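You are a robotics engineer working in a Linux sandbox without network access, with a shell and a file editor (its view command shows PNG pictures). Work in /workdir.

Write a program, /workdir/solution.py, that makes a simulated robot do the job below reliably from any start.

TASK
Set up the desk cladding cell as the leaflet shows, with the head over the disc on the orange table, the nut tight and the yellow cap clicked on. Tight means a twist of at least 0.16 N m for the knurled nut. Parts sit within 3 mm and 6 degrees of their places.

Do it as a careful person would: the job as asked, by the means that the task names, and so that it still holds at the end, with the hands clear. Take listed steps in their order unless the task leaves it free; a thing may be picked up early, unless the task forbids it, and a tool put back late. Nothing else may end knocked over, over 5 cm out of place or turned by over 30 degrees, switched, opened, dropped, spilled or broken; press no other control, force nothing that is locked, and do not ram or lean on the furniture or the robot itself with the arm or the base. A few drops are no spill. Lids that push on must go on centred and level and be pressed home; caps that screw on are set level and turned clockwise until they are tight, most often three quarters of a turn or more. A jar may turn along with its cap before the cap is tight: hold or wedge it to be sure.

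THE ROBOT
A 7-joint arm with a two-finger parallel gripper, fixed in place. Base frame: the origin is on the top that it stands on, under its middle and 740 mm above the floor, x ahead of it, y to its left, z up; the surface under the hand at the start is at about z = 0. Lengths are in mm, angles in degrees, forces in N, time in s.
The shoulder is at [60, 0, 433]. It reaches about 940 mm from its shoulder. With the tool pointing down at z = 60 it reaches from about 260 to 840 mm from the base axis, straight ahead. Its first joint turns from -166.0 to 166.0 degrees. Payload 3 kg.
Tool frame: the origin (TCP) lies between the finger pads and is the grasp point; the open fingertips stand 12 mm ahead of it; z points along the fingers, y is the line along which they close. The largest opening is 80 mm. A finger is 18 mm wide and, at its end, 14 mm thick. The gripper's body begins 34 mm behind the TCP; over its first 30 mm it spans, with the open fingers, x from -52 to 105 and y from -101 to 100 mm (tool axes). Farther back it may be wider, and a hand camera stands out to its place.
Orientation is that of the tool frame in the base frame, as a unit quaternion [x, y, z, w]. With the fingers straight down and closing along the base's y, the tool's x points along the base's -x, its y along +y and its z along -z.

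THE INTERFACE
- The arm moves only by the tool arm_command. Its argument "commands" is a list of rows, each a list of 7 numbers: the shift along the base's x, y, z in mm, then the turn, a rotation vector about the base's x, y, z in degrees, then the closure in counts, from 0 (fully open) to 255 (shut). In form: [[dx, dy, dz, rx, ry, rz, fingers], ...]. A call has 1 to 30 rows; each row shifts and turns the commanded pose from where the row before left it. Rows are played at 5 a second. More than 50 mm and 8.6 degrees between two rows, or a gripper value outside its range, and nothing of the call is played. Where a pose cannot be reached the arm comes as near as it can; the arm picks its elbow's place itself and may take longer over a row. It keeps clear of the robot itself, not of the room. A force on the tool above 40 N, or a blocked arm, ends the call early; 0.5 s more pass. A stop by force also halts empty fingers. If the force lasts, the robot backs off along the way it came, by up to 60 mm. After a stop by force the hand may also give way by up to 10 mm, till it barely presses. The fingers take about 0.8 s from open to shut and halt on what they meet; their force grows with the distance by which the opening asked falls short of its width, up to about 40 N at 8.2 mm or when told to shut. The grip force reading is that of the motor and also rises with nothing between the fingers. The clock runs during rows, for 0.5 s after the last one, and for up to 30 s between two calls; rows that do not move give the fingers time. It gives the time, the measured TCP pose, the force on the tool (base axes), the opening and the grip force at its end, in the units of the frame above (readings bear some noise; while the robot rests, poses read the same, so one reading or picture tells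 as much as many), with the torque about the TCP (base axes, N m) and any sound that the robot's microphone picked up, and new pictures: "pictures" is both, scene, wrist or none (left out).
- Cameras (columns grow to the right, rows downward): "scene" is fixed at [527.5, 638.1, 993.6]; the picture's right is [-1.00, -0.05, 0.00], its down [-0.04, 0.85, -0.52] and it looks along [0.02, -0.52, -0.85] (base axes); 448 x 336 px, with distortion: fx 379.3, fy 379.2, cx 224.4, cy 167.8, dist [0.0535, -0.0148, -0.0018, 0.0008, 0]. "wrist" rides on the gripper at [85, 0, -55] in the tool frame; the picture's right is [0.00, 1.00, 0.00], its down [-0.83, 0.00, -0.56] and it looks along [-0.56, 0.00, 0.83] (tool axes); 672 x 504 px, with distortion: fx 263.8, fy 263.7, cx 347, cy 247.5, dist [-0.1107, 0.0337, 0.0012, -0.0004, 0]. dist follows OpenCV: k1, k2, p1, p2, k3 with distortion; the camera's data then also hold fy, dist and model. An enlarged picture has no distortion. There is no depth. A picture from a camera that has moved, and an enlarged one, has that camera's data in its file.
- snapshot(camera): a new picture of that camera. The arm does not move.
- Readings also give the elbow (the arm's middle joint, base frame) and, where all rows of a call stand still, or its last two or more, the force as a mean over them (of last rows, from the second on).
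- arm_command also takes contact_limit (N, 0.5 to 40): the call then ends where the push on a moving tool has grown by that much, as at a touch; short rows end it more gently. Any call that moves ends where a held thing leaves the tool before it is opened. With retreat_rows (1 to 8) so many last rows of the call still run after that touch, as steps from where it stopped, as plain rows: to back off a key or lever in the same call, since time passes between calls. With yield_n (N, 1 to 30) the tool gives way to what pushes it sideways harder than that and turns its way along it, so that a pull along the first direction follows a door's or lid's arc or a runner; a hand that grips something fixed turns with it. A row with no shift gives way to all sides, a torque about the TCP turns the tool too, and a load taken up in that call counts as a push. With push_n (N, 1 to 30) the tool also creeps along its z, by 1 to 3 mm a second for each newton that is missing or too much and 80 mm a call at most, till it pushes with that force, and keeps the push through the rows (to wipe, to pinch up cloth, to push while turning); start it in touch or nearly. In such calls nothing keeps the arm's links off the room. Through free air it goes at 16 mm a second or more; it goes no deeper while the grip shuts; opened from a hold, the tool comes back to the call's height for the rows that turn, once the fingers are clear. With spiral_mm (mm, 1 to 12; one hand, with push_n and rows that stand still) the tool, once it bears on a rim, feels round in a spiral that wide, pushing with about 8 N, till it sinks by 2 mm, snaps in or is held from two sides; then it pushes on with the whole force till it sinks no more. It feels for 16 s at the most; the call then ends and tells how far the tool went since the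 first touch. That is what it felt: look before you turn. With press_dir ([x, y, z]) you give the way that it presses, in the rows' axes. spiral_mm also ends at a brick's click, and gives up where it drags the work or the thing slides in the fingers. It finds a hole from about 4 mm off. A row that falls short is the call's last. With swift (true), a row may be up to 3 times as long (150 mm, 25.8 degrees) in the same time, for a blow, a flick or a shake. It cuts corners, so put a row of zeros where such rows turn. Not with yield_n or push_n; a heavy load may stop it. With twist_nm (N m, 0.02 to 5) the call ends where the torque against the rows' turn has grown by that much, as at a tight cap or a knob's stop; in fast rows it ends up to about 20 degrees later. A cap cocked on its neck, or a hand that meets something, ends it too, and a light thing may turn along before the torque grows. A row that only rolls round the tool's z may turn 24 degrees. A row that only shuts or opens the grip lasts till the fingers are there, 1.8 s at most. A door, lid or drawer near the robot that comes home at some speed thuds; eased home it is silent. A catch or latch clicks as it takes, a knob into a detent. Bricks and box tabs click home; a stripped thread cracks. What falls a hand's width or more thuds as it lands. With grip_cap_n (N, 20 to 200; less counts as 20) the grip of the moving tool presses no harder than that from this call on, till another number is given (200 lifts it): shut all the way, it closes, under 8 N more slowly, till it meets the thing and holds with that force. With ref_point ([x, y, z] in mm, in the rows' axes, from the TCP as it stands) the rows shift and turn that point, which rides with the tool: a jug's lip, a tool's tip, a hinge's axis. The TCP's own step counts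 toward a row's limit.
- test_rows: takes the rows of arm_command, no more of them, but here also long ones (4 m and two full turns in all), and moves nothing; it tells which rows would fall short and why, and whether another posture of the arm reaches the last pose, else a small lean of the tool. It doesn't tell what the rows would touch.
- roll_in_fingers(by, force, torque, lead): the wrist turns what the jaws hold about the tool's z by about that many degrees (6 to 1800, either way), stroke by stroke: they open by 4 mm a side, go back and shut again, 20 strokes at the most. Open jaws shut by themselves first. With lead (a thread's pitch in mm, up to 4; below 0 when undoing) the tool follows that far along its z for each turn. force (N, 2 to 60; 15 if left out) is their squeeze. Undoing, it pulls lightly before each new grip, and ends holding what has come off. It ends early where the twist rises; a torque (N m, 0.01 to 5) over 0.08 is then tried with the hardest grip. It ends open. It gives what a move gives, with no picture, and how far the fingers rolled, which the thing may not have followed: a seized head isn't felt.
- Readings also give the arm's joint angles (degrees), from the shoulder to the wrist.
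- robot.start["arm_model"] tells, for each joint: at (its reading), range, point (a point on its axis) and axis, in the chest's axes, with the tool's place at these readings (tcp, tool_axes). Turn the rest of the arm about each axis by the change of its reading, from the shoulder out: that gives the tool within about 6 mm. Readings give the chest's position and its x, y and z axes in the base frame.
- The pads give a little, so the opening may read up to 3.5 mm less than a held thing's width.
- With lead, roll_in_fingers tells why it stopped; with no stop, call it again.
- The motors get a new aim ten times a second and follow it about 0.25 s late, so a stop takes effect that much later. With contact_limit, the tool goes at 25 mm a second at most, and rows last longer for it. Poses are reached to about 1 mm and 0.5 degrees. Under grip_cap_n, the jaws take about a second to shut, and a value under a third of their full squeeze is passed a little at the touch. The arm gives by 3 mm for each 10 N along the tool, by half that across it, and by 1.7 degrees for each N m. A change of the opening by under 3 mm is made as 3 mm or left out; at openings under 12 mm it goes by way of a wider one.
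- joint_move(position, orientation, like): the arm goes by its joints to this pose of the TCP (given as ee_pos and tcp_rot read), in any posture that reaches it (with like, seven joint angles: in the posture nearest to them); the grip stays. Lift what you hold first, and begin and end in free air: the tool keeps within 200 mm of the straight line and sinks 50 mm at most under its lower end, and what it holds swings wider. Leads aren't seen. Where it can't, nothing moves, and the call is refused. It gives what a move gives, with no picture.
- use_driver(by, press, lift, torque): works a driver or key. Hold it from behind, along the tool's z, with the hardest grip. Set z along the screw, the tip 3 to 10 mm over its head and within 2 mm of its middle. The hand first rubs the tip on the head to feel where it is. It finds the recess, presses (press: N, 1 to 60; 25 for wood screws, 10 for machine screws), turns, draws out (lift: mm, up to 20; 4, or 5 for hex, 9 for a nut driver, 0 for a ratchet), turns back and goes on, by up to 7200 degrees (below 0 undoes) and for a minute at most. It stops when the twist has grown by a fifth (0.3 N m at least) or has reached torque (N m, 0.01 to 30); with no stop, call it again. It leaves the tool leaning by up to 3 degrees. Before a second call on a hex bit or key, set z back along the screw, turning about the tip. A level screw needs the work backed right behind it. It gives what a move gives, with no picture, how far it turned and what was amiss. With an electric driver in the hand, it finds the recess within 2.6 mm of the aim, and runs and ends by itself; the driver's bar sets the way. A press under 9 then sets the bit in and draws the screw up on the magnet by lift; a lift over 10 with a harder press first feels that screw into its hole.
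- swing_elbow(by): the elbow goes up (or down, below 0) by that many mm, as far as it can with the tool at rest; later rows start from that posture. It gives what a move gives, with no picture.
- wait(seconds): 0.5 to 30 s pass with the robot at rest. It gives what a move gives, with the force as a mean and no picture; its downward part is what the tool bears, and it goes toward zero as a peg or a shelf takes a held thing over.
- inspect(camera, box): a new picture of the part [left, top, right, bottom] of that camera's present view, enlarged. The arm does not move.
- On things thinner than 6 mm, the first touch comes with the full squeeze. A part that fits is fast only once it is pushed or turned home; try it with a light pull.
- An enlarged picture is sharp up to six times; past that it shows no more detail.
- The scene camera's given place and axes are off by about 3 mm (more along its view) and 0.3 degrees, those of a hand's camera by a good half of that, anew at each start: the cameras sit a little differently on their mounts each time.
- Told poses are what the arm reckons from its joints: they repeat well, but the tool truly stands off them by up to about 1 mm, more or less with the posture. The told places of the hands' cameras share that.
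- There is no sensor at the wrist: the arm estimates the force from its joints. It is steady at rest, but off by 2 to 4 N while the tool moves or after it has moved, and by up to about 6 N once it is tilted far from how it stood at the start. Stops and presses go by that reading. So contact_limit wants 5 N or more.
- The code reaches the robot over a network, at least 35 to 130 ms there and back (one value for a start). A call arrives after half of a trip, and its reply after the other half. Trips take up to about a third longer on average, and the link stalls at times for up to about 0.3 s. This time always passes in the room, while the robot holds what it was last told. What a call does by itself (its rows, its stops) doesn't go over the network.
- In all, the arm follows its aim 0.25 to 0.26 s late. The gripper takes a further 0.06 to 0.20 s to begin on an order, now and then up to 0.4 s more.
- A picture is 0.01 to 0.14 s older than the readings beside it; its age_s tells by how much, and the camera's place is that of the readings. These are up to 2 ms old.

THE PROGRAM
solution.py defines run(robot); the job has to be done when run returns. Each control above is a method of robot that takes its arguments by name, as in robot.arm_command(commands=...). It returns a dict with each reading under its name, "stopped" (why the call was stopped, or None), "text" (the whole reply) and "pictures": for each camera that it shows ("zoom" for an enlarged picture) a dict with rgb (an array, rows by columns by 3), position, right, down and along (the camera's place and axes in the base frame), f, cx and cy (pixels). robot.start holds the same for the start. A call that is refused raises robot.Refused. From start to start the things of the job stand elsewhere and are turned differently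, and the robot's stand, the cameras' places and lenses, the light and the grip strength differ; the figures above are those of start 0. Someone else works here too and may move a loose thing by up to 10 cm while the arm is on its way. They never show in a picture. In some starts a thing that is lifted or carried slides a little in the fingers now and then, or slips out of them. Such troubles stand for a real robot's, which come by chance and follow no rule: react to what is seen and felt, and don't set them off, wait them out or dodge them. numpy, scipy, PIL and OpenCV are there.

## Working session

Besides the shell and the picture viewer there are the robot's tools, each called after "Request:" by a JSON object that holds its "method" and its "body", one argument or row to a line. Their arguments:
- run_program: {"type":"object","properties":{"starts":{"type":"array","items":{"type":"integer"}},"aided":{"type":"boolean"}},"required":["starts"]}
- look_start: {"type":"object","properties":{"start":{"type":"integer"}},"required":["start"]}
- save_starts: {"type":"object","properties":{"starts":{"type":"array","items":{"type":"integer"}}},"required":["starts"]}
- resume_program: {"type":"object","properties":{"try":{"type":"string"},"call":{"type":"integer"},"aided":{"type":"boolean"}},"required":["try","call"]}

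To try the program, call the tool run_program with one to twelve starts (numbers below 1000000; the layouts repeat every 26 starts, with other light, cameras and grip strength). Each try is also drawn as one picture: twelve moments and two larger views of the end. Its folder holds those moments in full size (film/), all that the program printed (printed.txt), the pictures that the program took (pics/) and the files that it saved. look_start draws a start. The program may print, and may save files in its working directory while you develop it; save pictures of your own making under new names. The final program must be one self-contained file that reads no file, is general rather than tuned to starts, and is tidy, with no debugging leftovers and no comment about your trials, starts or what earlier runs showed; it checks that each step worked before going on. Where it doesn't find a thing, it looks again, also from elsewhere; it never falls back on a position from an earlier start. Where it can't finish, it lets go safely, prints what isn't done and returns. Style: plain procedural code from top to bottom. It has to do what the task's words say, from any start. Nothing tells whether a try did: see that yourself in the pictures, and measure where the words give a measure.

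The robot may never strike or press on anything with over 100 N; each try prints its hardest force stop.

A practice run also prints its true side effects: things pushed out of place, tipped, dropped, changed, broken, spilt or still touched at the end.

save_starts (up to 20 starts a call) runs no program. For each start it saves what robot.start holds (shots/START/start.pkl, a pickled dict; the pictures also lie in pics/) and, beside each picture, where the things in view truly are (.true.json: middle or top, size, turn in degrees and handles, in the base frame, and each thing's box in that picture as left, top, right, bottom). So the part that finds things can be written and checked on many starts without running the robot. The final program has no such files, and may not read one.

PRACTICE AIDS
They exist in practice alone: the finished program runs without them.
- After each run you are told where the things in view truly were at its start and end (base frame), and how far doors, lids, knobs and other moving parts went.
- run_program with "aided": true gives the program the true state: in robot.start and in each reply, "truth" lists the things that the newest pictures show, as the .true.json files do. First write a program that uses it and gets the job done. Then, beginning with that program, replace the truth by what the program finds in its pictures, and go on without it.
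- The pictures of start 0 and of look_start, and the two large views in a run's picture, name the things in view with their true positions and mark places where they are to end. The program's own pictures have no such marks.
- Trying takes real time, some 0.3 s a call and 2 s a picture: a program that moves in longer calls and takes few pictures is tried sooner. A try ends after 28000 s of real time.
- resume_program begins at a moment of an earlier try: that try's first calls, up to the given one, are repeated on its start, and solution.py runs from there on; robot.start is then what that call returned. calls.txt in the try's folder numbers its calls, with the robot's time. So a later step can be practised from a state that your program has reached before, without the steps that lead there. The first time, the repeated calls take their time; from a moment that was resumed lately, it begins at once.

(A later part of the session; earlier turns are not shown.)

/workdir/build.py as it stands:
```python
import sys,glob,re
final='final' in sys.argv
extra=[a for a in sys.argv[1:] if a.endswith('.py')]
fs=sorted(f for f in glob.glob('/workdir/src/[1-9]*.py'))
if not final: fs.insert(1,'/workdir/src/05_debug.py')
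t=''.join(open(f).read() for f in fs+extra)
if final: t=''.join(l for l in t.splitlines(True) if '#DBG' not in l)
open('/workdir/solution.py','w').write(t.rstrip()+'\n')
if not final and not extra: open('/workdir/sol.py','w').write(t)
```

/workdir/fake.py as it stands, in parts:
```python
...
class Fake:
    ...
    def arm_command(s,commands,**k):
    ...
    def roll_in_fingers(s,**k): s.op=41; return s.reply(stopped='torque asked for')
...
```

Request:
{"method": "run_program", "body": {
  "starts": [1,4,5,7,8,12,13,19],
  "aided": true
}}

```text
start 1: the program ran to its end; ended at 538 s after 220 calls; force stops 0; side effects: none; picture: runs/019_start1/film.png
truly, at the start (base frame, mm): workpiece disc middle [106.0, 526.0, 9.0], turned 58.0 degrees; small die block middle [166.0, 404.0, 12.0], turned -18.0 degrees; height collar middle [271.0, 735.0, 11.0], turned -81.0 degrees; head arm middle [259.0, 460.0, 11.0], turned -162.0 degrees; powder nozzle middle [462.0, 307.0, 43.0], turned 43.0 degrees; head body middle [476.0, 436.0, 24.0], turned -37.0 degrees; lens barrel middle [380.0, 694.0, 22.0], turned -90.0 degrees; green screen panel middle [325.0, -33.0, 69.0], turned 0.0 degrees; green screen panel middle [325.0, -89.0, 69.0], turned 0.0 degrees; green screen panel middle [325.0, 23.0, 69.0], turned 0.0 degrees; gold spatter guard middle [325.0, 79.0, 32.0], turned 0.0 degrees; knurled nut middle [339.0, 474.0, 8.0], turned 155.0 degrees; yellow dust cap middle [305.0, 619.0, 8.0], turned -91.0 degrees; leaflet middle [625.0, 579.0, 133.0], turned -92.0 degrees
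truly, at the end (base frame, mm): workpiece disc middle [288.0, 289.0, 47.0], turned 131.0 degrees; small die block middle [288.0, 208.0, 50.0], turned -90.0 degrees; height collar middle [189.0, 944.0, 17.0], turned 147.0 degrees; head arm middle [199.0, 530.0, 11.0], turned 0.0 degrees; powder nozzle middle [462.0, 307.0, 43.0], turned 43.0 degrees; head body middle [476.0, 436.0, 24.0], turned -37.0 degrees; lens barrel middle [380.0, 694.0, 22.0], turned -90.0 degrees; green screen panel middle [325.0, -33.0, 69.0], turned 0.0 degrees; green screen panel middle [325.0, -89.0, 69.0], turned 0.0 degrees; green screen panel middle [325.0, 23.0, 69.0], turned 0.0 degrees; gold spatter guard middle [325.0, 79.0, 32.0], turned 0.0 degrees; knurled nut middle [339.0, 474.0, 8.0], turned 155.0 degrees; yellow dust cap middle [305.0, 619.0, 8.0], turned -91.0 degrees
Gave up: the collar could not be put in its place
Not done: collar, arm, nut, nozzle, body, lens, cap, panel 1, panel 2, panel 3, guard

start 4: the program ran to its end; ended at 897 s after 424 calls; force stops 0; side effects: none; picture: runs/019_start4/film.png
truly, at the start (base frame, mm): workpiece disc middle [305.0, 498.0, 9.0], turned 34.0 degrees; small die block middle [477.0, 367.0, 12.0], turned 119.0 degrees; height collar middle [125.0, 364.0, 11.0], turned 143.0 degrees; head arm middle [282.0, 659.0, 11.0], turned 4.0 degrees; powder nozzle middle [359.0, 629.0, 13.0], turned -149.0 degrees; head body middle [38.0, 522.0, 24.0], turned -136.0 degrees; lens barrel middle [192.0, 567.0, 22.0], turned 162.0 degrees; green screen panel middle [325.0, 67.0, 69.0], turned 0.0 degrees; green screen panel middle [325.0, 11.0, 69.0], turned 0.0 degrees; green screen panel middle [325.0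, 123.0, 69.0], turned 0.0 degrees; gold spatter guard middle [325.0, 179.0, 32.0], turned 0.0 degrees; knurled nut middle [471.0, 550.0, 8.0], turned -153.0 degrees; yellow dust cap middle [137.0, 635.0, 8.0], turned 147.0 degrees
truly, at the end (base frame, mm): workpiece disc middle [289.0, 388.0, 47.0], turned 72.0 degrees; small die block middle [288.0, 308.0, 50.0], turned 90.0 degrees; head arm middle [328.0, 388.0, 132.0], turned -90.0 degrees; powder nozzle middle [288.0, 389.0, 111.0], turned -91.0 degrees; head body middle [287.0, 389.0, 168.0], turned 45.0 degrees; lens barrel middle [287.0, 389.0, 204.0], turned -66.0 degrees; green screen panel middle [325.0, 67.0, 69.0], turned 0.0 degrees; green screen panel middle [325.0, 11.0, 69.0], turned 0.0 degrees; green screen panel middle [326.0, 123.0, 69.0], turned 0.0 degrees; gold spatter guard middle [325.0, 179.0, 32.0], turned 0.0 degrees; knurled nut middle [368.0, 388.0, 152.0], turned -19.0 degrees; yellow dust cap middle [286.0, 389.0, 226.0], turned 130.0 degrees
Gave up: the panel 1 could not be put in its place
Not done: panel 1, panel 2, panel 3, guard

start 5: the program ran to its end; ended at 1138 s after 637 calls; force stops 2, the hardest at 40 N; side effects: none; picture: runs/019_start5/film.png
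truly, at the start (base frame, mm): workpiece disc middle [349.0, 721.0, 9.0], turned 84.0 degrees; small die block middle [251.0, 421.0, 12.0], turned 82.0 degrees; height collar middle [419.0, 654.0, 11.0], turned 0.0 degrees; head arm middle [284.0, 589.0, 11.0], turned 90.0 degrees; powder nozzle middle [303.0, 426.0, 28.0], turned 82.0 degrees; head body middle [86.0, 432.0, 24.0], turned 47.0 degrees; lens barrel middle [523.0, 287.0, 22.0], turned 135.0 degrees; green screen panel middle [325.0, -33.0, 69.0], turned 0.0 degrees; green screen panel middle [325.0, -89.0, 69.0], turned 0.0 degrees; green screen panel middle [325.0, 23.0, 69.0], turned 0.0 degrees; gold spatter guard middle [325.0, 79.0, 32.0], turned 0.0 degrees; knurled nut middle [159.0, 408.0, 8.0], turned -88.0 degrees; yellow dust cap middle [266.0, 528.0, 8.0], turned -77.0 degrees
truly, at the end (base frame, mm): workpiece disc middle [288.0, 287.0, 47.0], turned -117.0 degrees; small die block middle [289.0, 208.0, 50.0], turned 90.0 degrees; height collar middle [368.0, 288.0, 111.0], turned -88.0 degrees; head arm middle [328.0, 288.0, 132.0], turned -90.0 degrees; powder nozzle middle [289.0, 288.0, 111.0], turned -128.0 degrees; head body middle [288.0, 288.0, 168.0], turned 39.0 degrees; lens barrel middle [287.0, 288.0, 204.0], turned 55.0 degrees; green screen panel middle [408.0, 250.0, 71.0], turned -90.0 degrees; green screen panel middle [310.0, 145.0, 71.0], turned 0.0 degrees; green screen panel middle [309.0, 357.0, 71.0], turned 0.0 degrees; gold spatter guard middle [212.0, 251.0, 34.0], turned -90.0 degrees; knurled nut middle [368.0, 288.0, 152.0], turned -17.0 degrees; yellow dust cap middle [287.0, 288.0, 226.0], turned 170.0 degrees
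The cell is set up.

start 7: the program ran to its end; ended at 938 s after 482 calls; force stops 0; side effects: none; picture: runs/019_start7/film.png
truly, at the start (base frame, mm): workpiece disc middle [395.0, 307.0, 9.0], turned -160.0 degrees; small die block middle [285.0, 51.0, 12.0], turned -67.0 degrees; height collar middle [271.0, 240.0, 11.0], turned 69.0 degrees; head arm middle [39.0, 431.0, 11.0], turned -105.0 degrees; powder nozzle middle [120.0, 273.0, 43.0], turned -131.0 degrees; head body middle [406.0, 138.0, 24.0], turned 43.0 degrees; lens barrel middle [370.0, 467.0, 22.0], turned 67.0 degrees; green screen panel middle [833.0, 325.0, 69.0], turned 90.0 degrees; green screen panel middle [889.0, 325.0, 69.0], turned 90.0 degrees; green screen panel middle [777.0, 325.0, 69.0], turned 90.0 degrees; gold spatter guard middle [721.0, 325.0, 32.0], turned 90.0 degrees; knurled nut middle [195.0, 307.0, 8.0], turned -24.0 degrees; yellow dust cap middle [144.0, 438.0, 8.0], turned 173.0 degrees
truly, at the end (base frame, mm): workpiece disc middle [512.0, 288.0, 47.0], turned -4.0 degrees; small die block middle [592.0, 288.0, 50.0], turned 0.0 degrees; height collar middle [513.0, 368.0, 111.0], turned 44.0 degrees; head arm middle [512.0, 328.0, 132.0], turned 0.0 degrees; powder nozzle middle [513.0, 288.0, 111.0], turned -156.0 degrees; head body middle [513.0, 286.0, 168.0], turned 54.0 degrees; lens barrel middle [513.0, 285.0, 204.0], turned 113.0 degrees; green screen panel middle [550.0, 408.0, 71.0], turned 180.0 degrees; green screen panel middle [655.0, 310.0, 71.0], turned 90.0 degrees; green screen panel middle [445.0, 310.0, 71.0], turned -90.0 degrees; gold spatter guard middle [549.0, 212.0, 34.0], turned -180.0 degrees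; knurled nut middle [512.0, 368.0, 152.0], turned 73.0 degrees; yellow dust cap middle [513.0, 285.0, 226.0], turned 167.0 degrees
The cell is set up.

start 8: the program ran to its end; ended at 999 s after 341 calls; force stops 0; side effects: none; picture: runs/019_start8/film.png
truly, at the start (base frame, mm): workpiece disc middle [655.0, 485.0, 9.0], turned 45.0 degrees; small die block middle [644.0, 303.0, 12.0], turned 6.0 degrees; height collar middle [422.0, 330.0, 11.0], turned 133.0 degrees; head arm middle [737.0, 245.0, 11.0], turned -42.0 degrees; powder nozzle middle [672.0, 46.0, 43.0], turned -137.0 degrees; head body middle [824.0, 154.0, 24.0], turned 68.0 degrees; lens barrel middle [411.0, 222.0, 22.0], turned -129.0 degrees; green screen panel middle [348.0, -112.0, 69.0], turned -45.0 degrees; green screen panel middle [308.0, -151.0, 69.0], turned -45.0 degrees; green screen panel middle [388.0, -72.0, 69.0], turned -45.0 degrees; gold spatter guard middle [427.0, -32.0, 32.0], turned -45.0 degrees; knurled nut middle [628.0, 9.0, 8.0], turned 49.0 degrees; yellow dust cap middle [483.0, 301.0, 8.0], turned 97.0 degrees
truly, at the end (base frame, mm): workpiece disc middle [548.0, 142.0, 47.0], turned -16.0 degrees; small die block middle [492.0, 85.0, 50.0], turned -135.0 degrees; height collar middle [606.0, 85.0, 111.0], turned -173.0 degrees; head arm middle [577.0, 113.0, 133.0], turned -135.0 degrees; powder nozzle middle [795.0, 354.0, 14.0], turned 148.0 degrees; head body middle [824.0, 154.0, 24.0], turned 68.0 degrees; lens barrel middle [411.0, 222.0, 22.0], turned -129.0 degrees; green screen panel middle [348.0, -112.0, 69.0], turned -45.0 degrees; green screen panel middle [308.0, -151.0, 69.0], turned -45.0 degrees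; green screen panel middle [388.0, -72.0, 69.0], turned -45.0 degrees; gold spatter guard middle [427.0, -32.0, 32.0], turned -45.0 degrees; knurled nut middle [605.0, 85.0, 152.0], turned 118.0 degrees; yellow dust cap middle [483.0, 301.0, 8.0], turned 97.0 degrees
Gave up: the nozzle could not be put in its place
Not done: nozzle, body, lens, cap, panel 1, panel 2, panel 3, guard

start 12: the program ran to its end; ended at 871 s after 472 calls; force stops 0; side effects: none; picture: runs/019_start12/film.png
truly, at the start (base frame, mm): workpiece disc middle [402.0, 328.0, 9.0], turned 147.0 degrees; small die block middle [589.0, 442.0, 12.0], turned 34.0 degrees; height collar middle [611.0, 2.0, 11.0], turned 18.0 degrees; head arm middle [703.0, 297.0, 11.0], turned -44.0 degrees; powder nozzle middle [737.0, 154.0, 43.0], turned 131.0 degrees; head body middle [688.0, 497.0, 24.0], turned 110.0 degrees; lens barrel middle [564.0, 190.0, 22.0], turned -102.0 degrees; green screen panel middle [277.0, -112.0, 69.0], turned -45.0 degrees; green screen panel middle [238.0, -151.0, 69.0], turned -45.0 degrees; green screen panel middle [317.0, -72.0, 69.0], turned -45.0 degrees; gold spatter guard middle [356.0, -32.0, 32.0], turned -45.0 degrees; knurled nut middle [785.0, 369.0, 8.0], turned 98.0 degrees; yellow dust cap middle [560.0, 325.0, 8.0], turned -160.0 degrees
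truly, at the end (base frame, mm): workpiece disc middle [478.0, 142.0, 47.0], turned -72.0 degrees; small die block middle [422.0, 85.0, 50.0], turned 45.0 degrees; height collar middle [535.0, 85.0, 111.0], turned -136.0 degrees; head arm middle [506.0, 113.0, 132.0], turned -135.0 degrees; powder nozzle middle [478.0, 141.0, 111.0], turned 67.0 degrees; head body middle [478.0, 142.0, 168.0], turned 85.0 degrees; lens barrel middle [477.0, 142.0, 204.0], turned -146.0 degrees; green screen panel middle [537.0, 28.0, 71.0], turned -135.0 degrees; green screen panel middle [393.0, 25.0, 71.0], turned -45.0 degrees; green screen panel middle [540.0, 174.0, 71.0], turned 135.0 degrees; gold spatter guard middle [397.0, 168.0, 34.0], turned -135.0 degrees; knurled nut middle [535.0, 85.0, 152.0], turned -124.0 degrees; yellow dust cap middle [476.0, 143.0, 226.0], turned -20.0 degrees
The cell is set up.

start 13: the program ran to its end; ended at 747 s after 225 calls; force stops 0; side effects: none; picture: runs/019_start13/film.png
truly, at the start (base frame, mm): workpiece disc middle [168.0, 755.0, 9.0], turned -117.0 degrees; small die block middle [458.0, 407.0, 12.0], turned -14.0 degrees; height collar middle [152.0, 492.0, 11.0], turned -75.0 degrees; head arm middle [325.0, 646.0, 11.0], turned 14.0 degrees; powder nozzle middle [470.0, 502.0, 43.0], turned -16.0 degrees; head body middle [245.0, 574.0, 24.0], turned 95.0 degrees; lens barrel middle [313.0, 503.0, 22.0], turned 74.0 degrees; green screen panel middle [325.0, 67.0, 69.0], turned 0.0 degrees; green screen panel middle [325.0, 11.0, 69.0], turned 0.0 degrees; green screen panel middle [325.0, 123.0, 69.0], turned 0.0 degrees; gold spatter guard middle [325.0, 179.0, 32.0], turned 0.0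 degrees; knurled nut middle [329.0, 779.0, 8.0], turned 178.0 degrees; yellow dust cap middle [403.0, 722.0, 8.0], turned 88.0 degrees
truly, at the end (base frame, mm): workpiece disc middle [289.0, 389.0, 47.0], turned -57.0 degrees; small die block middle [288.0, 308.0, 50.0], turned 90.0 degrees; height collar middle [367.0, 388.0, 111.0], turned -77.0 degrees; head arm middle [328.0, 388.0, 133.0], turned -90.0 degrees; powder nozzle middle [410.0, 663.0, 59.0], turned 0.0 degrees; head body middle [245.0, 574.0, 24.0], turned 95.0 degrees; lens barrel middle [313.0, 503.0, 22.0], turned 74.0 degrees; green screen panel middle [325.0, 67.0, 69.0], turned 0.0 degrees; green screen panel middle [325.0, 11.0, 69.0], turned 0.0 degrees; green screen panel middle [325.0, 123.0, 69.0], turned 0.0 degrees; gold spatter guard middle [325.0, 179.0, 32.0], turned 0.0 degrees; knurled nut middle [368.0, 388.0, 152.0], turned 44.0 degrees; yellow dust cap middle [403.0, 722.0, 8.0], turned 88.0 degrees
Gave up: the nut could not be put in its place
Not done: nut, nozzle, body, lens, cap, panel 1, panel 2, panel 3, guard

start 19: the program ran to its end; ended at 910 s after 489 calls; force stops 0; side effects: none; picture: runs/019_start19/film.png
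truly, at the start (base frame, mm): workpiece disc middle [420.0, 580.0, 9.0], turned -30.0 degrees; small die block middle [283.0, 306.0, 12.0], turned -112.0 degrees; height collar middle [76.0, 309.0, 11.0], turned 97.0 degrees; head arm middle [282.0, 480.0, 11.0], turned -10.0 degrees; powder nozzle middle [476.0, 336.0, 43.0], turned 1.0 degrees; head body middle [193.0, 339.0, 24.0], turned -61.0 degrees; lens barrel middle [111.0, 400.0, 22.0], turned -65.0 degrees; green screen panel middle [325.0, -133.0, 69.0], turned 0.0 degrees; green screen panel middle [325.0, -189.0, 69.0], turned 0.0 degrees; green screen panel middle [325.0, -77.0, 69.0], turned 0.0 degrees; gold spatter guard middle [325.0, -21.0, 32.0], turned 0.0 degrees; knurled nut middle [160.0, 597.0, 8.0], turned 151.0 degrees; yellow dust cap middle [494.0, 352.0, 8.0], turned -131.0 degrees; leaflet middle [624.0, 440.0, 133.0], turned -90.0 degrees
truly, at the end (base frame, mm): workpiece disc middle [288.0, 188.0, 47.0], turned 163.0 degrees; small die block middle [288.0, 108.0, 50.0], turned -90.0 degrees; height collar middle [368.0, 188.0, 111.0], turned 31.0 degrees; head arm middle [328.0, 188.0, 132.0], turned -90.0 degrees; powder nozzle middle [289.0, 189.0, 111.0], turned 17.0 degrees; head body middle [288.0, 189.0, 168.0], turned -75.0 degrees; lens barrel middle [287.0, 189.0, 204.0], turned -97.0 degrees; green screen panel middle [408.0, 150.0, 71.0], turned -90.0 degrees; green screen panel middle [311.0, 45.0, 71.0], turned 0.0 degrees; green screen panel middle [310.0, 255.0, 71.0], turned 0.0 degrees; gold spatter guard middle [212.0, 151.0, 34.0], turned -90.0 degrees; knurled nut middle [368.0, 188.0, 152.0], turned 136.0 degrees; yellow dust cap middle [287.0, 189.0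, 226.0], turned 78.0 degrees
The cell is set up.
```

```bash
cd /workdir; python3 lg.py 019 "TROUBLE|FINAL" | cut -c1-120 | uniq -f1 -c | awk '{$1=($1>1?"x"$1:"");print}'; grep -h FINAL runs/019_start{5,7,12,19}/log.txt | sed 's/  */ /g; s/\[ /[/g; s/ \]/]/g'
```

```text
 == 019_start1
 131 TROUBLE the collar slipped in the fingers
 156 TROUBLE the collar is not where it was
 220 TROUBLE the arm stopped 14 mm short: stopped in row 2: TOUCH
 261 TROUBLE the collar is not where it was
 286 TROUBLE the arm stopped 71 mm short: stopped in row 2: TOUCH
x7 335 TROUBLE there is no way to take the collar
 538 FINAL disc [0. 0.8 0.2] tilt 0; block [-0.2 -0.2 0.2] tilt 0; collar [-179. 655.6 -93.8] tilt 92; arm [-129. 241.7 -
 == 019_start12
 871 FINAL disc [0.2 0.5 -0.] tilt 0; block [0.7 0.1 -0.] tilt 0; collar [0.6 -0. -0.] tilt 1; arm [-0.1 -0.3 -1.] tilt 1
 == 019_start13
 707 TROUBLE the nut does not get fast
 716 TROUBLE the nut has slid in the fingers
 747 FINAL disc [0.8 0.5 -0.1] tilt 0; block [0.4 -0.5 -0.1] tilt 0; collar [-1.2 0.1 -0.1] tilt 0; arm [-0.2 -0.2 -0.1]
 == 019_start19
 136 TROUBLE the arm stopped 4 mm short: None
 623 TROUBLE the panel 1 does not sit right
 910 FINAL disc [0. 0.6 -0.1] tilt 0; block [0.4 0.6 -0.1] tilt 0; collar [0. 1. -0.1] tilt 1; arm [0. 0.8 -1.1] tilt 1;
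 == 019_start4
x2 583 TROUBLE the panel 1 lies a little differently
x6 636 TROUBLE the panel 1 has slid in the fingers
x2 871 TROUBLE the panel 1 lies a little differently
 897 FINAL disc [-0.4 -1. -0.4] tilt 0; block [-1. -1. -0.4] tilt 0; collar [-1.4 -0.6 -0.4] tilt 1; arm [-1.4 -0.8 -1.4]
 == 019_start5
 120 TROUBLE the nozzle slipped in the fingers
 265 TROUBLE the nut slipped in the fingers
 892 TROUBLE the guard does not sit right
x2 958 TROUBLE the guard has slid in the fingers
 1138 FINAL disc [-0.3 -1.6 0.3] tilt 0; block [0.6 -0.6 0.3] tilt 0; collar [-0.3 -0.7 0.3] tilt 1; arm [-0.3 -0.6 -0.7]
 == 019_start7
 225 TROUBLE the arm stopped 8 mm short: None
 938 FINAL disc [0.2 0.2 -0.1] tilt 0; block [0.2 0.3 -0.1] tilt 0; collar [1. 0.2 -0.1] tilt 1; arm [0.1 0.2 -1.1] tilt
 == 019_start8
 235 TROUBLE the nozzle is not where it was
 364 TROUBLE the arm stopped 5 mm short: None
 640 TROUBLE the nozzle slipped in the fingers
x11 660 TROUBLE there is no way to take the nozzle
 999 FINAL disc [-0.8 0.7 -0.2] tilt 0; block [-0. -0. -0.2] tilt 0; collar [0.9 0.5 -0.2] tilt 0; arm [0. 0.1 -0.2] tilt
[1138s 1423r] FINAL disc [-0.3 -1.6 0.3] tilt 0; block [0.6 -0.6 0.3] tilt 0; collar [-0.3 -0.7 0.3] tilt 1; arm [-0.3 -0.6 -0.7] tilt 1; nut [-0.5 -0.7 0.8] tilt 0; nozzle [0.7 -0.6 -1.7] tilt 1; body [-0.3 -0.5 -1.7] tilt 1; lens [-1.3 -0.5 -1.7] tilt 1; cap [-1.3 -0.6 -0.7] tilt 1; panel 1 [-1.2 1.4 0.8] tilt 2; panel 2 [-0.4 -0.7 0.8] tilt 0; panel 3 [-0.5 -0.6 0.8] tilt 0; guard [-0.4 0.5 0.3] tilt 0
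[938s 1147r] FINAL disc [0.2 0.2 -0.1] tilt 0; block [0.2 0.3 -0.1] tilt 0; collar [1. 0.2 -0.1] tilt 1; arm [0.1 0.2 -1.1] tilt 1; nut [0. 0. 0.4] tilt 0; nozzle [1.2 0.2 -2.1] tilt 1; body [1.1 -1.8 -2.1] tilt 1; lens [1. -2.8 -2.1] tilt 1; cap [1.2 -2.8 -1.1] tilt 1; panel 1 [0.1 0.1 0.4] tilt 0; panel 2 [-0. 0.3 0.4] tilt 0; panel 3 [0.1 0.4 0.4] tilt 0; guard [-0.7 0.3 -0.1] tilt 0
[871s 1069r] FINAL disc [0.2 0.5 -0.] tilt 0; block [0.7 0.1 -0.] tilt 0; collar [0.6 -0. -0.] tilt 1; arm [-0.1 -0.3 -1.] tilt 1; nut [0.5 0.1 0.5] tilt 0; nozzle [0.2 -0.5 -2.] tilt 1; body [0.3 0.5 -2.] tilt 1; lens [-0.7 0.5 -2.] tilt 1; cap [-1.8 1.5 -1.] tilt 1; panel 1 [-0.6 0.6 0.5] tilt 0; panel 2 [1.1 -1.9 0.5] tilt 2; panel 3 [0.6 0.2 0.5] tilt 0; guard [-0.1 -0.3 -0.] tilt 0
[910s 1136r] FINAL disc [0. 0.6 -0.1] tilt 0; block [0.4 0.6 -0.1] tilt 0; collar [0. 1. -0.1] tilt 1; arm [0. 0.8 -1.1] tilt 1; nut [-0.2 1. 0.4] tilt 0; nozzle [1. 1.6 -2.1] tilt 1; body [0. 1.7 -2.1] tilt 1; lens [-1. 1.7 -2.1] tilt 1; cap [-1. 1.6 -1.1] tilt 1; panel 1 [-0.3 0.7 0.4] tilt 0; panel 2 [0.2 1.1 0.4] tilt 0; panel 3 [1.7 0.7 0.4] tilt 0; guard [0.2 1.2 -0.1] tilt 0
```

```bash
cd /workdir && python3 lg.py 019_start13 "nut|roll|stopped" 270:750 -v | grep -v "^[0-9]* \(check\|cand\|plan\)" | cut -c1-330 | tail -22; grep -h "rolled" runs/019_start{13,12,7}/log.txt | sed 's/.*q \[[^]]*\]//' | cut -c1-400
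```

```text
294 held nut share 0.75 1 moved [-0.19 0. 0.08] [-0.02 0.64 0.] first 0.75 0.78 TRUE-EST [-0.2 -0. 0.4] tilt 1/0.5
296 truth knurled nut [368.0 388.0 177.0] yaw 44.0 tilt 1
296 held nut share 0.69 1 moved [-0.15 0.04 0.1] [-0.02 -0.06 0.] first 0.69 0.71 TRUE-EST [-0.9 -0.4 -0.2] tilt 1/0.1
298 truth knurled nut [368.0 388.0 174.0] yaw 44.0 tilt 1
299 truth knurled nut [368.0 388.0 171.0] yaw 44.0 tilt 1
299 truth knurled nut [368.0 388.0 168.0] yaw 44.0 tilt 1
302 . [368.3 388.1 165.9] F [-0.8 -1.2 -0.7] op 26.4 22.2 q [52 21 0 138 0 21 22] stopped in row 7: TOUCH
302 truth knurled nut [368.0 388.0 159.0] yaw 44.0 tilt 0
364 . [367.7 388.3 162.1] F [0.0 0.5 -0.6] op 41.3 0.0 q [89 26 -33 136 34 26 119] fingers rolled: 1020.0 strokes: 7
364 truth knurled nut [368.0 388.0 156.0] yaw 104.0 tilt 0
426 . [368.0 388.3 158.3] F [-0.6 -0.4 -1.3] op 41.3 0.0 q [87 26 -31 136 35 25 119] fingers rolled: 900.0 strokes: 6
426 truth knurled nut [368.0 388.0 153.0] yaw -77.0 tilt 0
492 . [369.0 386.9 158.1] F [-2.6 -0.5 -2.1] op 41.5 0.0 q [85 26 -29 136 33 24 120] fingers rolled: 900.0 strokes: 6
557 . [367.6 388.0 158.6] F [-1.8 -0.5 -0.2] op 41.9 0.0 q [53 22 -1 138 3 21 55] fingers rolled: 516.0 strokes: 7
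637 . [368.4 387.9 158.9] F [-1.9 0.4 -0.6] op 41.3 0.0 q [16 26 31 136 -33 24 -75] fingers rolled: 803.0 strokes: 8
707 . [368.0 388.0 160.5] F [-2.5 -0.3 -1.9] op 41.3 0.0 q [20 25 28 136 -28 24 -80] fingers rolled: 719.0 strokes: 8
707 TROUBLE the nut does not get fast
713 held nut share 0.34 4 moved [-0.03 -0. 0.38] [-0.02 -0.76 -0.] first 0.34 0.34 TRUE-EST [-0.3 0.2 -63.4] tilt 0/0.8
716 held nut share 0.44 4 moved [-6.77 0.24 -2.81] [-0. 7.89 0.] first 0.31 0.31 TRUE-EST [-6. -3.4 -28.6] tilt 0/7.6
716 TROUBLE the nut has slid in the fingers
740 . [369.3 388.1 156.7] F [-2.3 -1.1 0.2] op 41.3 0.0 q [50 22 1 137 -1 20 22] stopped in row 15: TOUCH
747 FINAL disc [0.8 0.5 -0.1] tilt 0; block [0.4 -0.5 -0.1] tilt 0; collar [-1.2 0.1 -0.1] tilt 0; arm [-0.2 -0.2 -0.1] tilt 1; nut [-0.3 0.1 0.4] tilt 0; nozzle [121.8 274.5 -54.1] tilt 0; body [-43.
 fingers rolled: 1020.0 strokes: 7
 fingers rolled: 900.0 strokes: 6
 fingers rolled: 900.0 strokes: 6
 fingers rolled: 516.0 strokes: 7
 fingers rolled: 803.0 strokes: 8
 fingers rolled: 719.0 strokes: 8
 fingers rolled: 1140.0 strokes: 7
 fingers rolled: 900.0 strokes: 6
 fingers rolled: 271.0 strokes: 4 stopped: the twist at the wrist rose to the torque asked for
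 fingers rolled: 1090.0 strokes: 7
 fingers rolled: 890.0 strokes: 6
 fingers rolled: 211.0 strokes: 4 stopped: the twist at the wrist rose to the torque asked for
```

```bash
cd /workdir && grep -h " grip nut" -B3 runs/01[279]_start*/log.txt | grep -o "op [0-9.]* [0-9.]*" | awk '$2<30 && $2>20{print $3}' | tr '\n' ' '; grep -n roll runs/019_start13/calls.txt; cat > tmp/extra.py <<'EOF'

def run(robot):
    for t in 0.16, 0.2, 0.24, 0.28, 0.32:
        r = robot.roll_in_fingers(by=200, force=30, torque=t, lead=1.25)
        print(t, r["time"], r["moment"], r["text"].split("\n")[-3:], r["stopped"])
    robot.arm_command(commands=[[0,0,0,0,0,0,255]]*3)
    for k in range(8):
        r = robot.arm_command(commands=[[0,0,0,0,0,-3,255]]+[[0,0,0,0,0,0,255]]*2)
        print(r["moment"], r["grip_force"], [(t["yaw"], t["centre"]) for t in r["truth"] if "nut" in t["name"]])
    for k in range(8):
        r = robot.arm_command(commands=[[0,0,0,0,0,3,255]]+[[0,0,0,0,0,0,255]]*2)
        print(r["moment"], r["grip_force"], [(t["yaw"], t["centre"]) for t in r["truth"] if "nut" in t["name"]])
EOF
python3 build.py tmp/extra.py
```

```text
40.2 38.0 28.0 27.8 31.3 39.5 40.4 41.2 40.0 31.2 40.4 40.6 21.8 22.5 22.4 22.2 27.9 31.3 40.7 39.7 41.3 41.4 41.0 40.4 202:202 364.4 s roll_in_fingers
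203:203 425.6 s roll_in_fingers
204:204 492.0 s roll_in_fingers
205:205 556.8 s roll_in_fingers
206:206 636.9 s roll_in_fingers
207:207 706.8 s roll_in_fingers
```

Request:
{"method": "resume_program", "body": {
  "try": "019_start13",
  "call": 203,
  "aided": true
}}

```text
start 13: the program ran to its end; ended at 555 s after 22 calls; force stops 0; side effects: cell nut is still touched; picture: runs/020_start13/film.png
truly, at the start (base frame, mm): workpiece disc middle [168.0, 755.0, 9.0], turned -117.0 degrees; small die block middle [458.0, 407.0, 12.0], turned -14.0 degrees; height collar middle [152.0, 492.0, 11.0], turned -75.0 degrees; head arm middle [325.0, 646.0, 11.0], turned 14.0 degrees; powder nozzle middle [470.0, 502.0, 43.0], turned -16.0 degrees; head body middle [245.0, 574.0, 24.0], turned 95.0 degrees; lens barrel middle [313.0, 503.0, 22.0], turned 74.0 degrees; green screen panel middle [325.0, 67.0, 69.0], turned 0.0 degrees; green screen panel middle [325.0, 11.0, 69.0], turned 0.0 degrees; green screen panel middle [325.0, 123.0, 69.0], turned 0.0 degrees; gold spatter guard middle [325.0, 179.0, 32.0], turned 0.0 degrees; knurled nut middle [329.0, 779.0, 8.0], turned 178.0 degrees; yellow dust cap middle [403.0, 722.0, 8.0], turned 88.0 degrees
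truly, at the end (base frame, mm): workpiece disc middle [289.0, 389.0, 47.0], turned -57.0 degrees; small die block middle [288.0, 308.0, 50.0], turned 90.0 degrees; height collar middle [367.0, 388.0, 111.0], turned -78.0 degrees; head arm middle [328.0, 388.0, 133.0], turned -89.0 degrees; powder nozzle middle [410.0, 663.0, 59.0], turned 0.0 degrees; head body middle [245.0, 574.0, 24.0], turned 95.0 degrees; lens barrel middle [313.0, 503.0, 22.0], turned 74.0 degrees; green screen panel middle [325.0, 67.0, 69.0], turned 0.0 degrees; green screen panel middle [325.0, 11.0, 69.0], turned 0.0 degrees; green screen panel middle [325.0, 123.0, 69.0], turned 0.0 degrees; gold spatter guard middle [325.0, 179.0, 32.0], turned 0.0 degrees; knurled nut middle [368.0, 388.0, 152.0], turned 58.0 degrees; yellow dust cap middle [403.0, 722.0, 8.0], turned 88.0 degrees; leaflet middle [623.0, 589.0, 133.0], turned -93.0 degrees
0.16 451.7 [0.02, -0.18, -0.12] ['chest axes: [[1.0, 0.0, 0.0], [0.0, 1.0, 0.0], [0.0, 0.0, 1.0]]', 'fingers rolled: 200.0', 'strokes: 3'] None
0.2 465.3 [0.06, 0.01, 0.08] ['fingers rolled: 42.0', 'strokes: 2', 'stopped: the twist at the wrist rose to the torque asked for'] the twist at the wrist rose to the torque asked for
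0.24 478.2 [0.15, 0.03, 0.02] ['fingers rolled: 22.0', 'strokes: 2', 'stopped: the twist at the wrist rose to the torque asked for'] the twist at the wrist rose to the torque asked for
0.28 498.0 [0.01, 0.05, 0.05] ['chest axes: [[1.0, 0.0, 0.0], [0.0, 1.0, 0.0], [0.0, 0.0, 1.0]]', 'fingers rolled: 200.0', 'strokes: 3'] None
0.32 534.5 [0.22, 0.0, -0.08] ['chest axes: [[1.0, 0.0, 0.0], [0.0, 1.0, 0.0], [0.0, 0.0, 1.0]]', 'fingers rolled: 200.0', 'strokes: 4'] None
[0.17, 0.09, 0.04] 22.0 [(42.0, [368.0, 388.0, 152.0])]
[0.17, -0.02, 0.0] 22.0 [(42.0, [368.0, 388.0, 152.0])]
[0.14, -0.08, 0.05] 22.0 [(42.0, [368.0, 388.0, 152.0])]
[0.16, -0.04, 0.03] 22.6 [(42.0, [368.0, 388.0, 152.0])]
[0.29, -0.02, -0.06] 21.8 [(42.0, [368.0, 388.0, 152.0])]
[0.21, -0.01, 0.27] 21.7 [(42.0, [368.0, 388.0, 152.0])]
[0.08, -0.05, 0.1] 22.0 [(42.0, [368.0, 388.0, 152.0])]
[0.02, -0.3, 0.16] 21.9 [(42.0, [368.0, 388.0, 152.0])]
[0.07, -0.16, -0.02] 22.1 [(42.0, [368.0, 388.0, 152.0])]
[0.15, -0.05, 0.09] 21.5 [(42.0, [368.0, 388.0, 152.0])]
[0.11, 0.0, -0.21] 22.0 [(43.0, [368.0, 388.0, 152.0])]
[0.05, -0.09, -0.24] 21.6 [(45.0, [368.0, 388.0, 152.0])]
[0.04, -0.02, 0.09] 22.1 [(49.0, [368.0, 388.0, 152.0])]
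[-0.1, 0.02, 0.08] 22.0 [(52.0, [368.0, 388.0, 152.0])]
[-0.03, 0.2, 0.11] 22.1 [(55.0, [368.0, 388.0, 152.0])]
[0.04, 0.05, 0.06] 21.7 [(58.0, [368.0, 388.0, 152.0])]
```

```bash
cd /workdir && wc -l src/*.py
```

```text
   48 src/05_debug.py
  202 src/10_geometry.py
  114 src/20_things.py
  272 src/30_arm.py
  101 src/40_pictures.py
  268 src/50_fitting.py
  182 src/60_planning.py
  273 src/70_handling.py
  177 src/80_job.py
 1637 total
```

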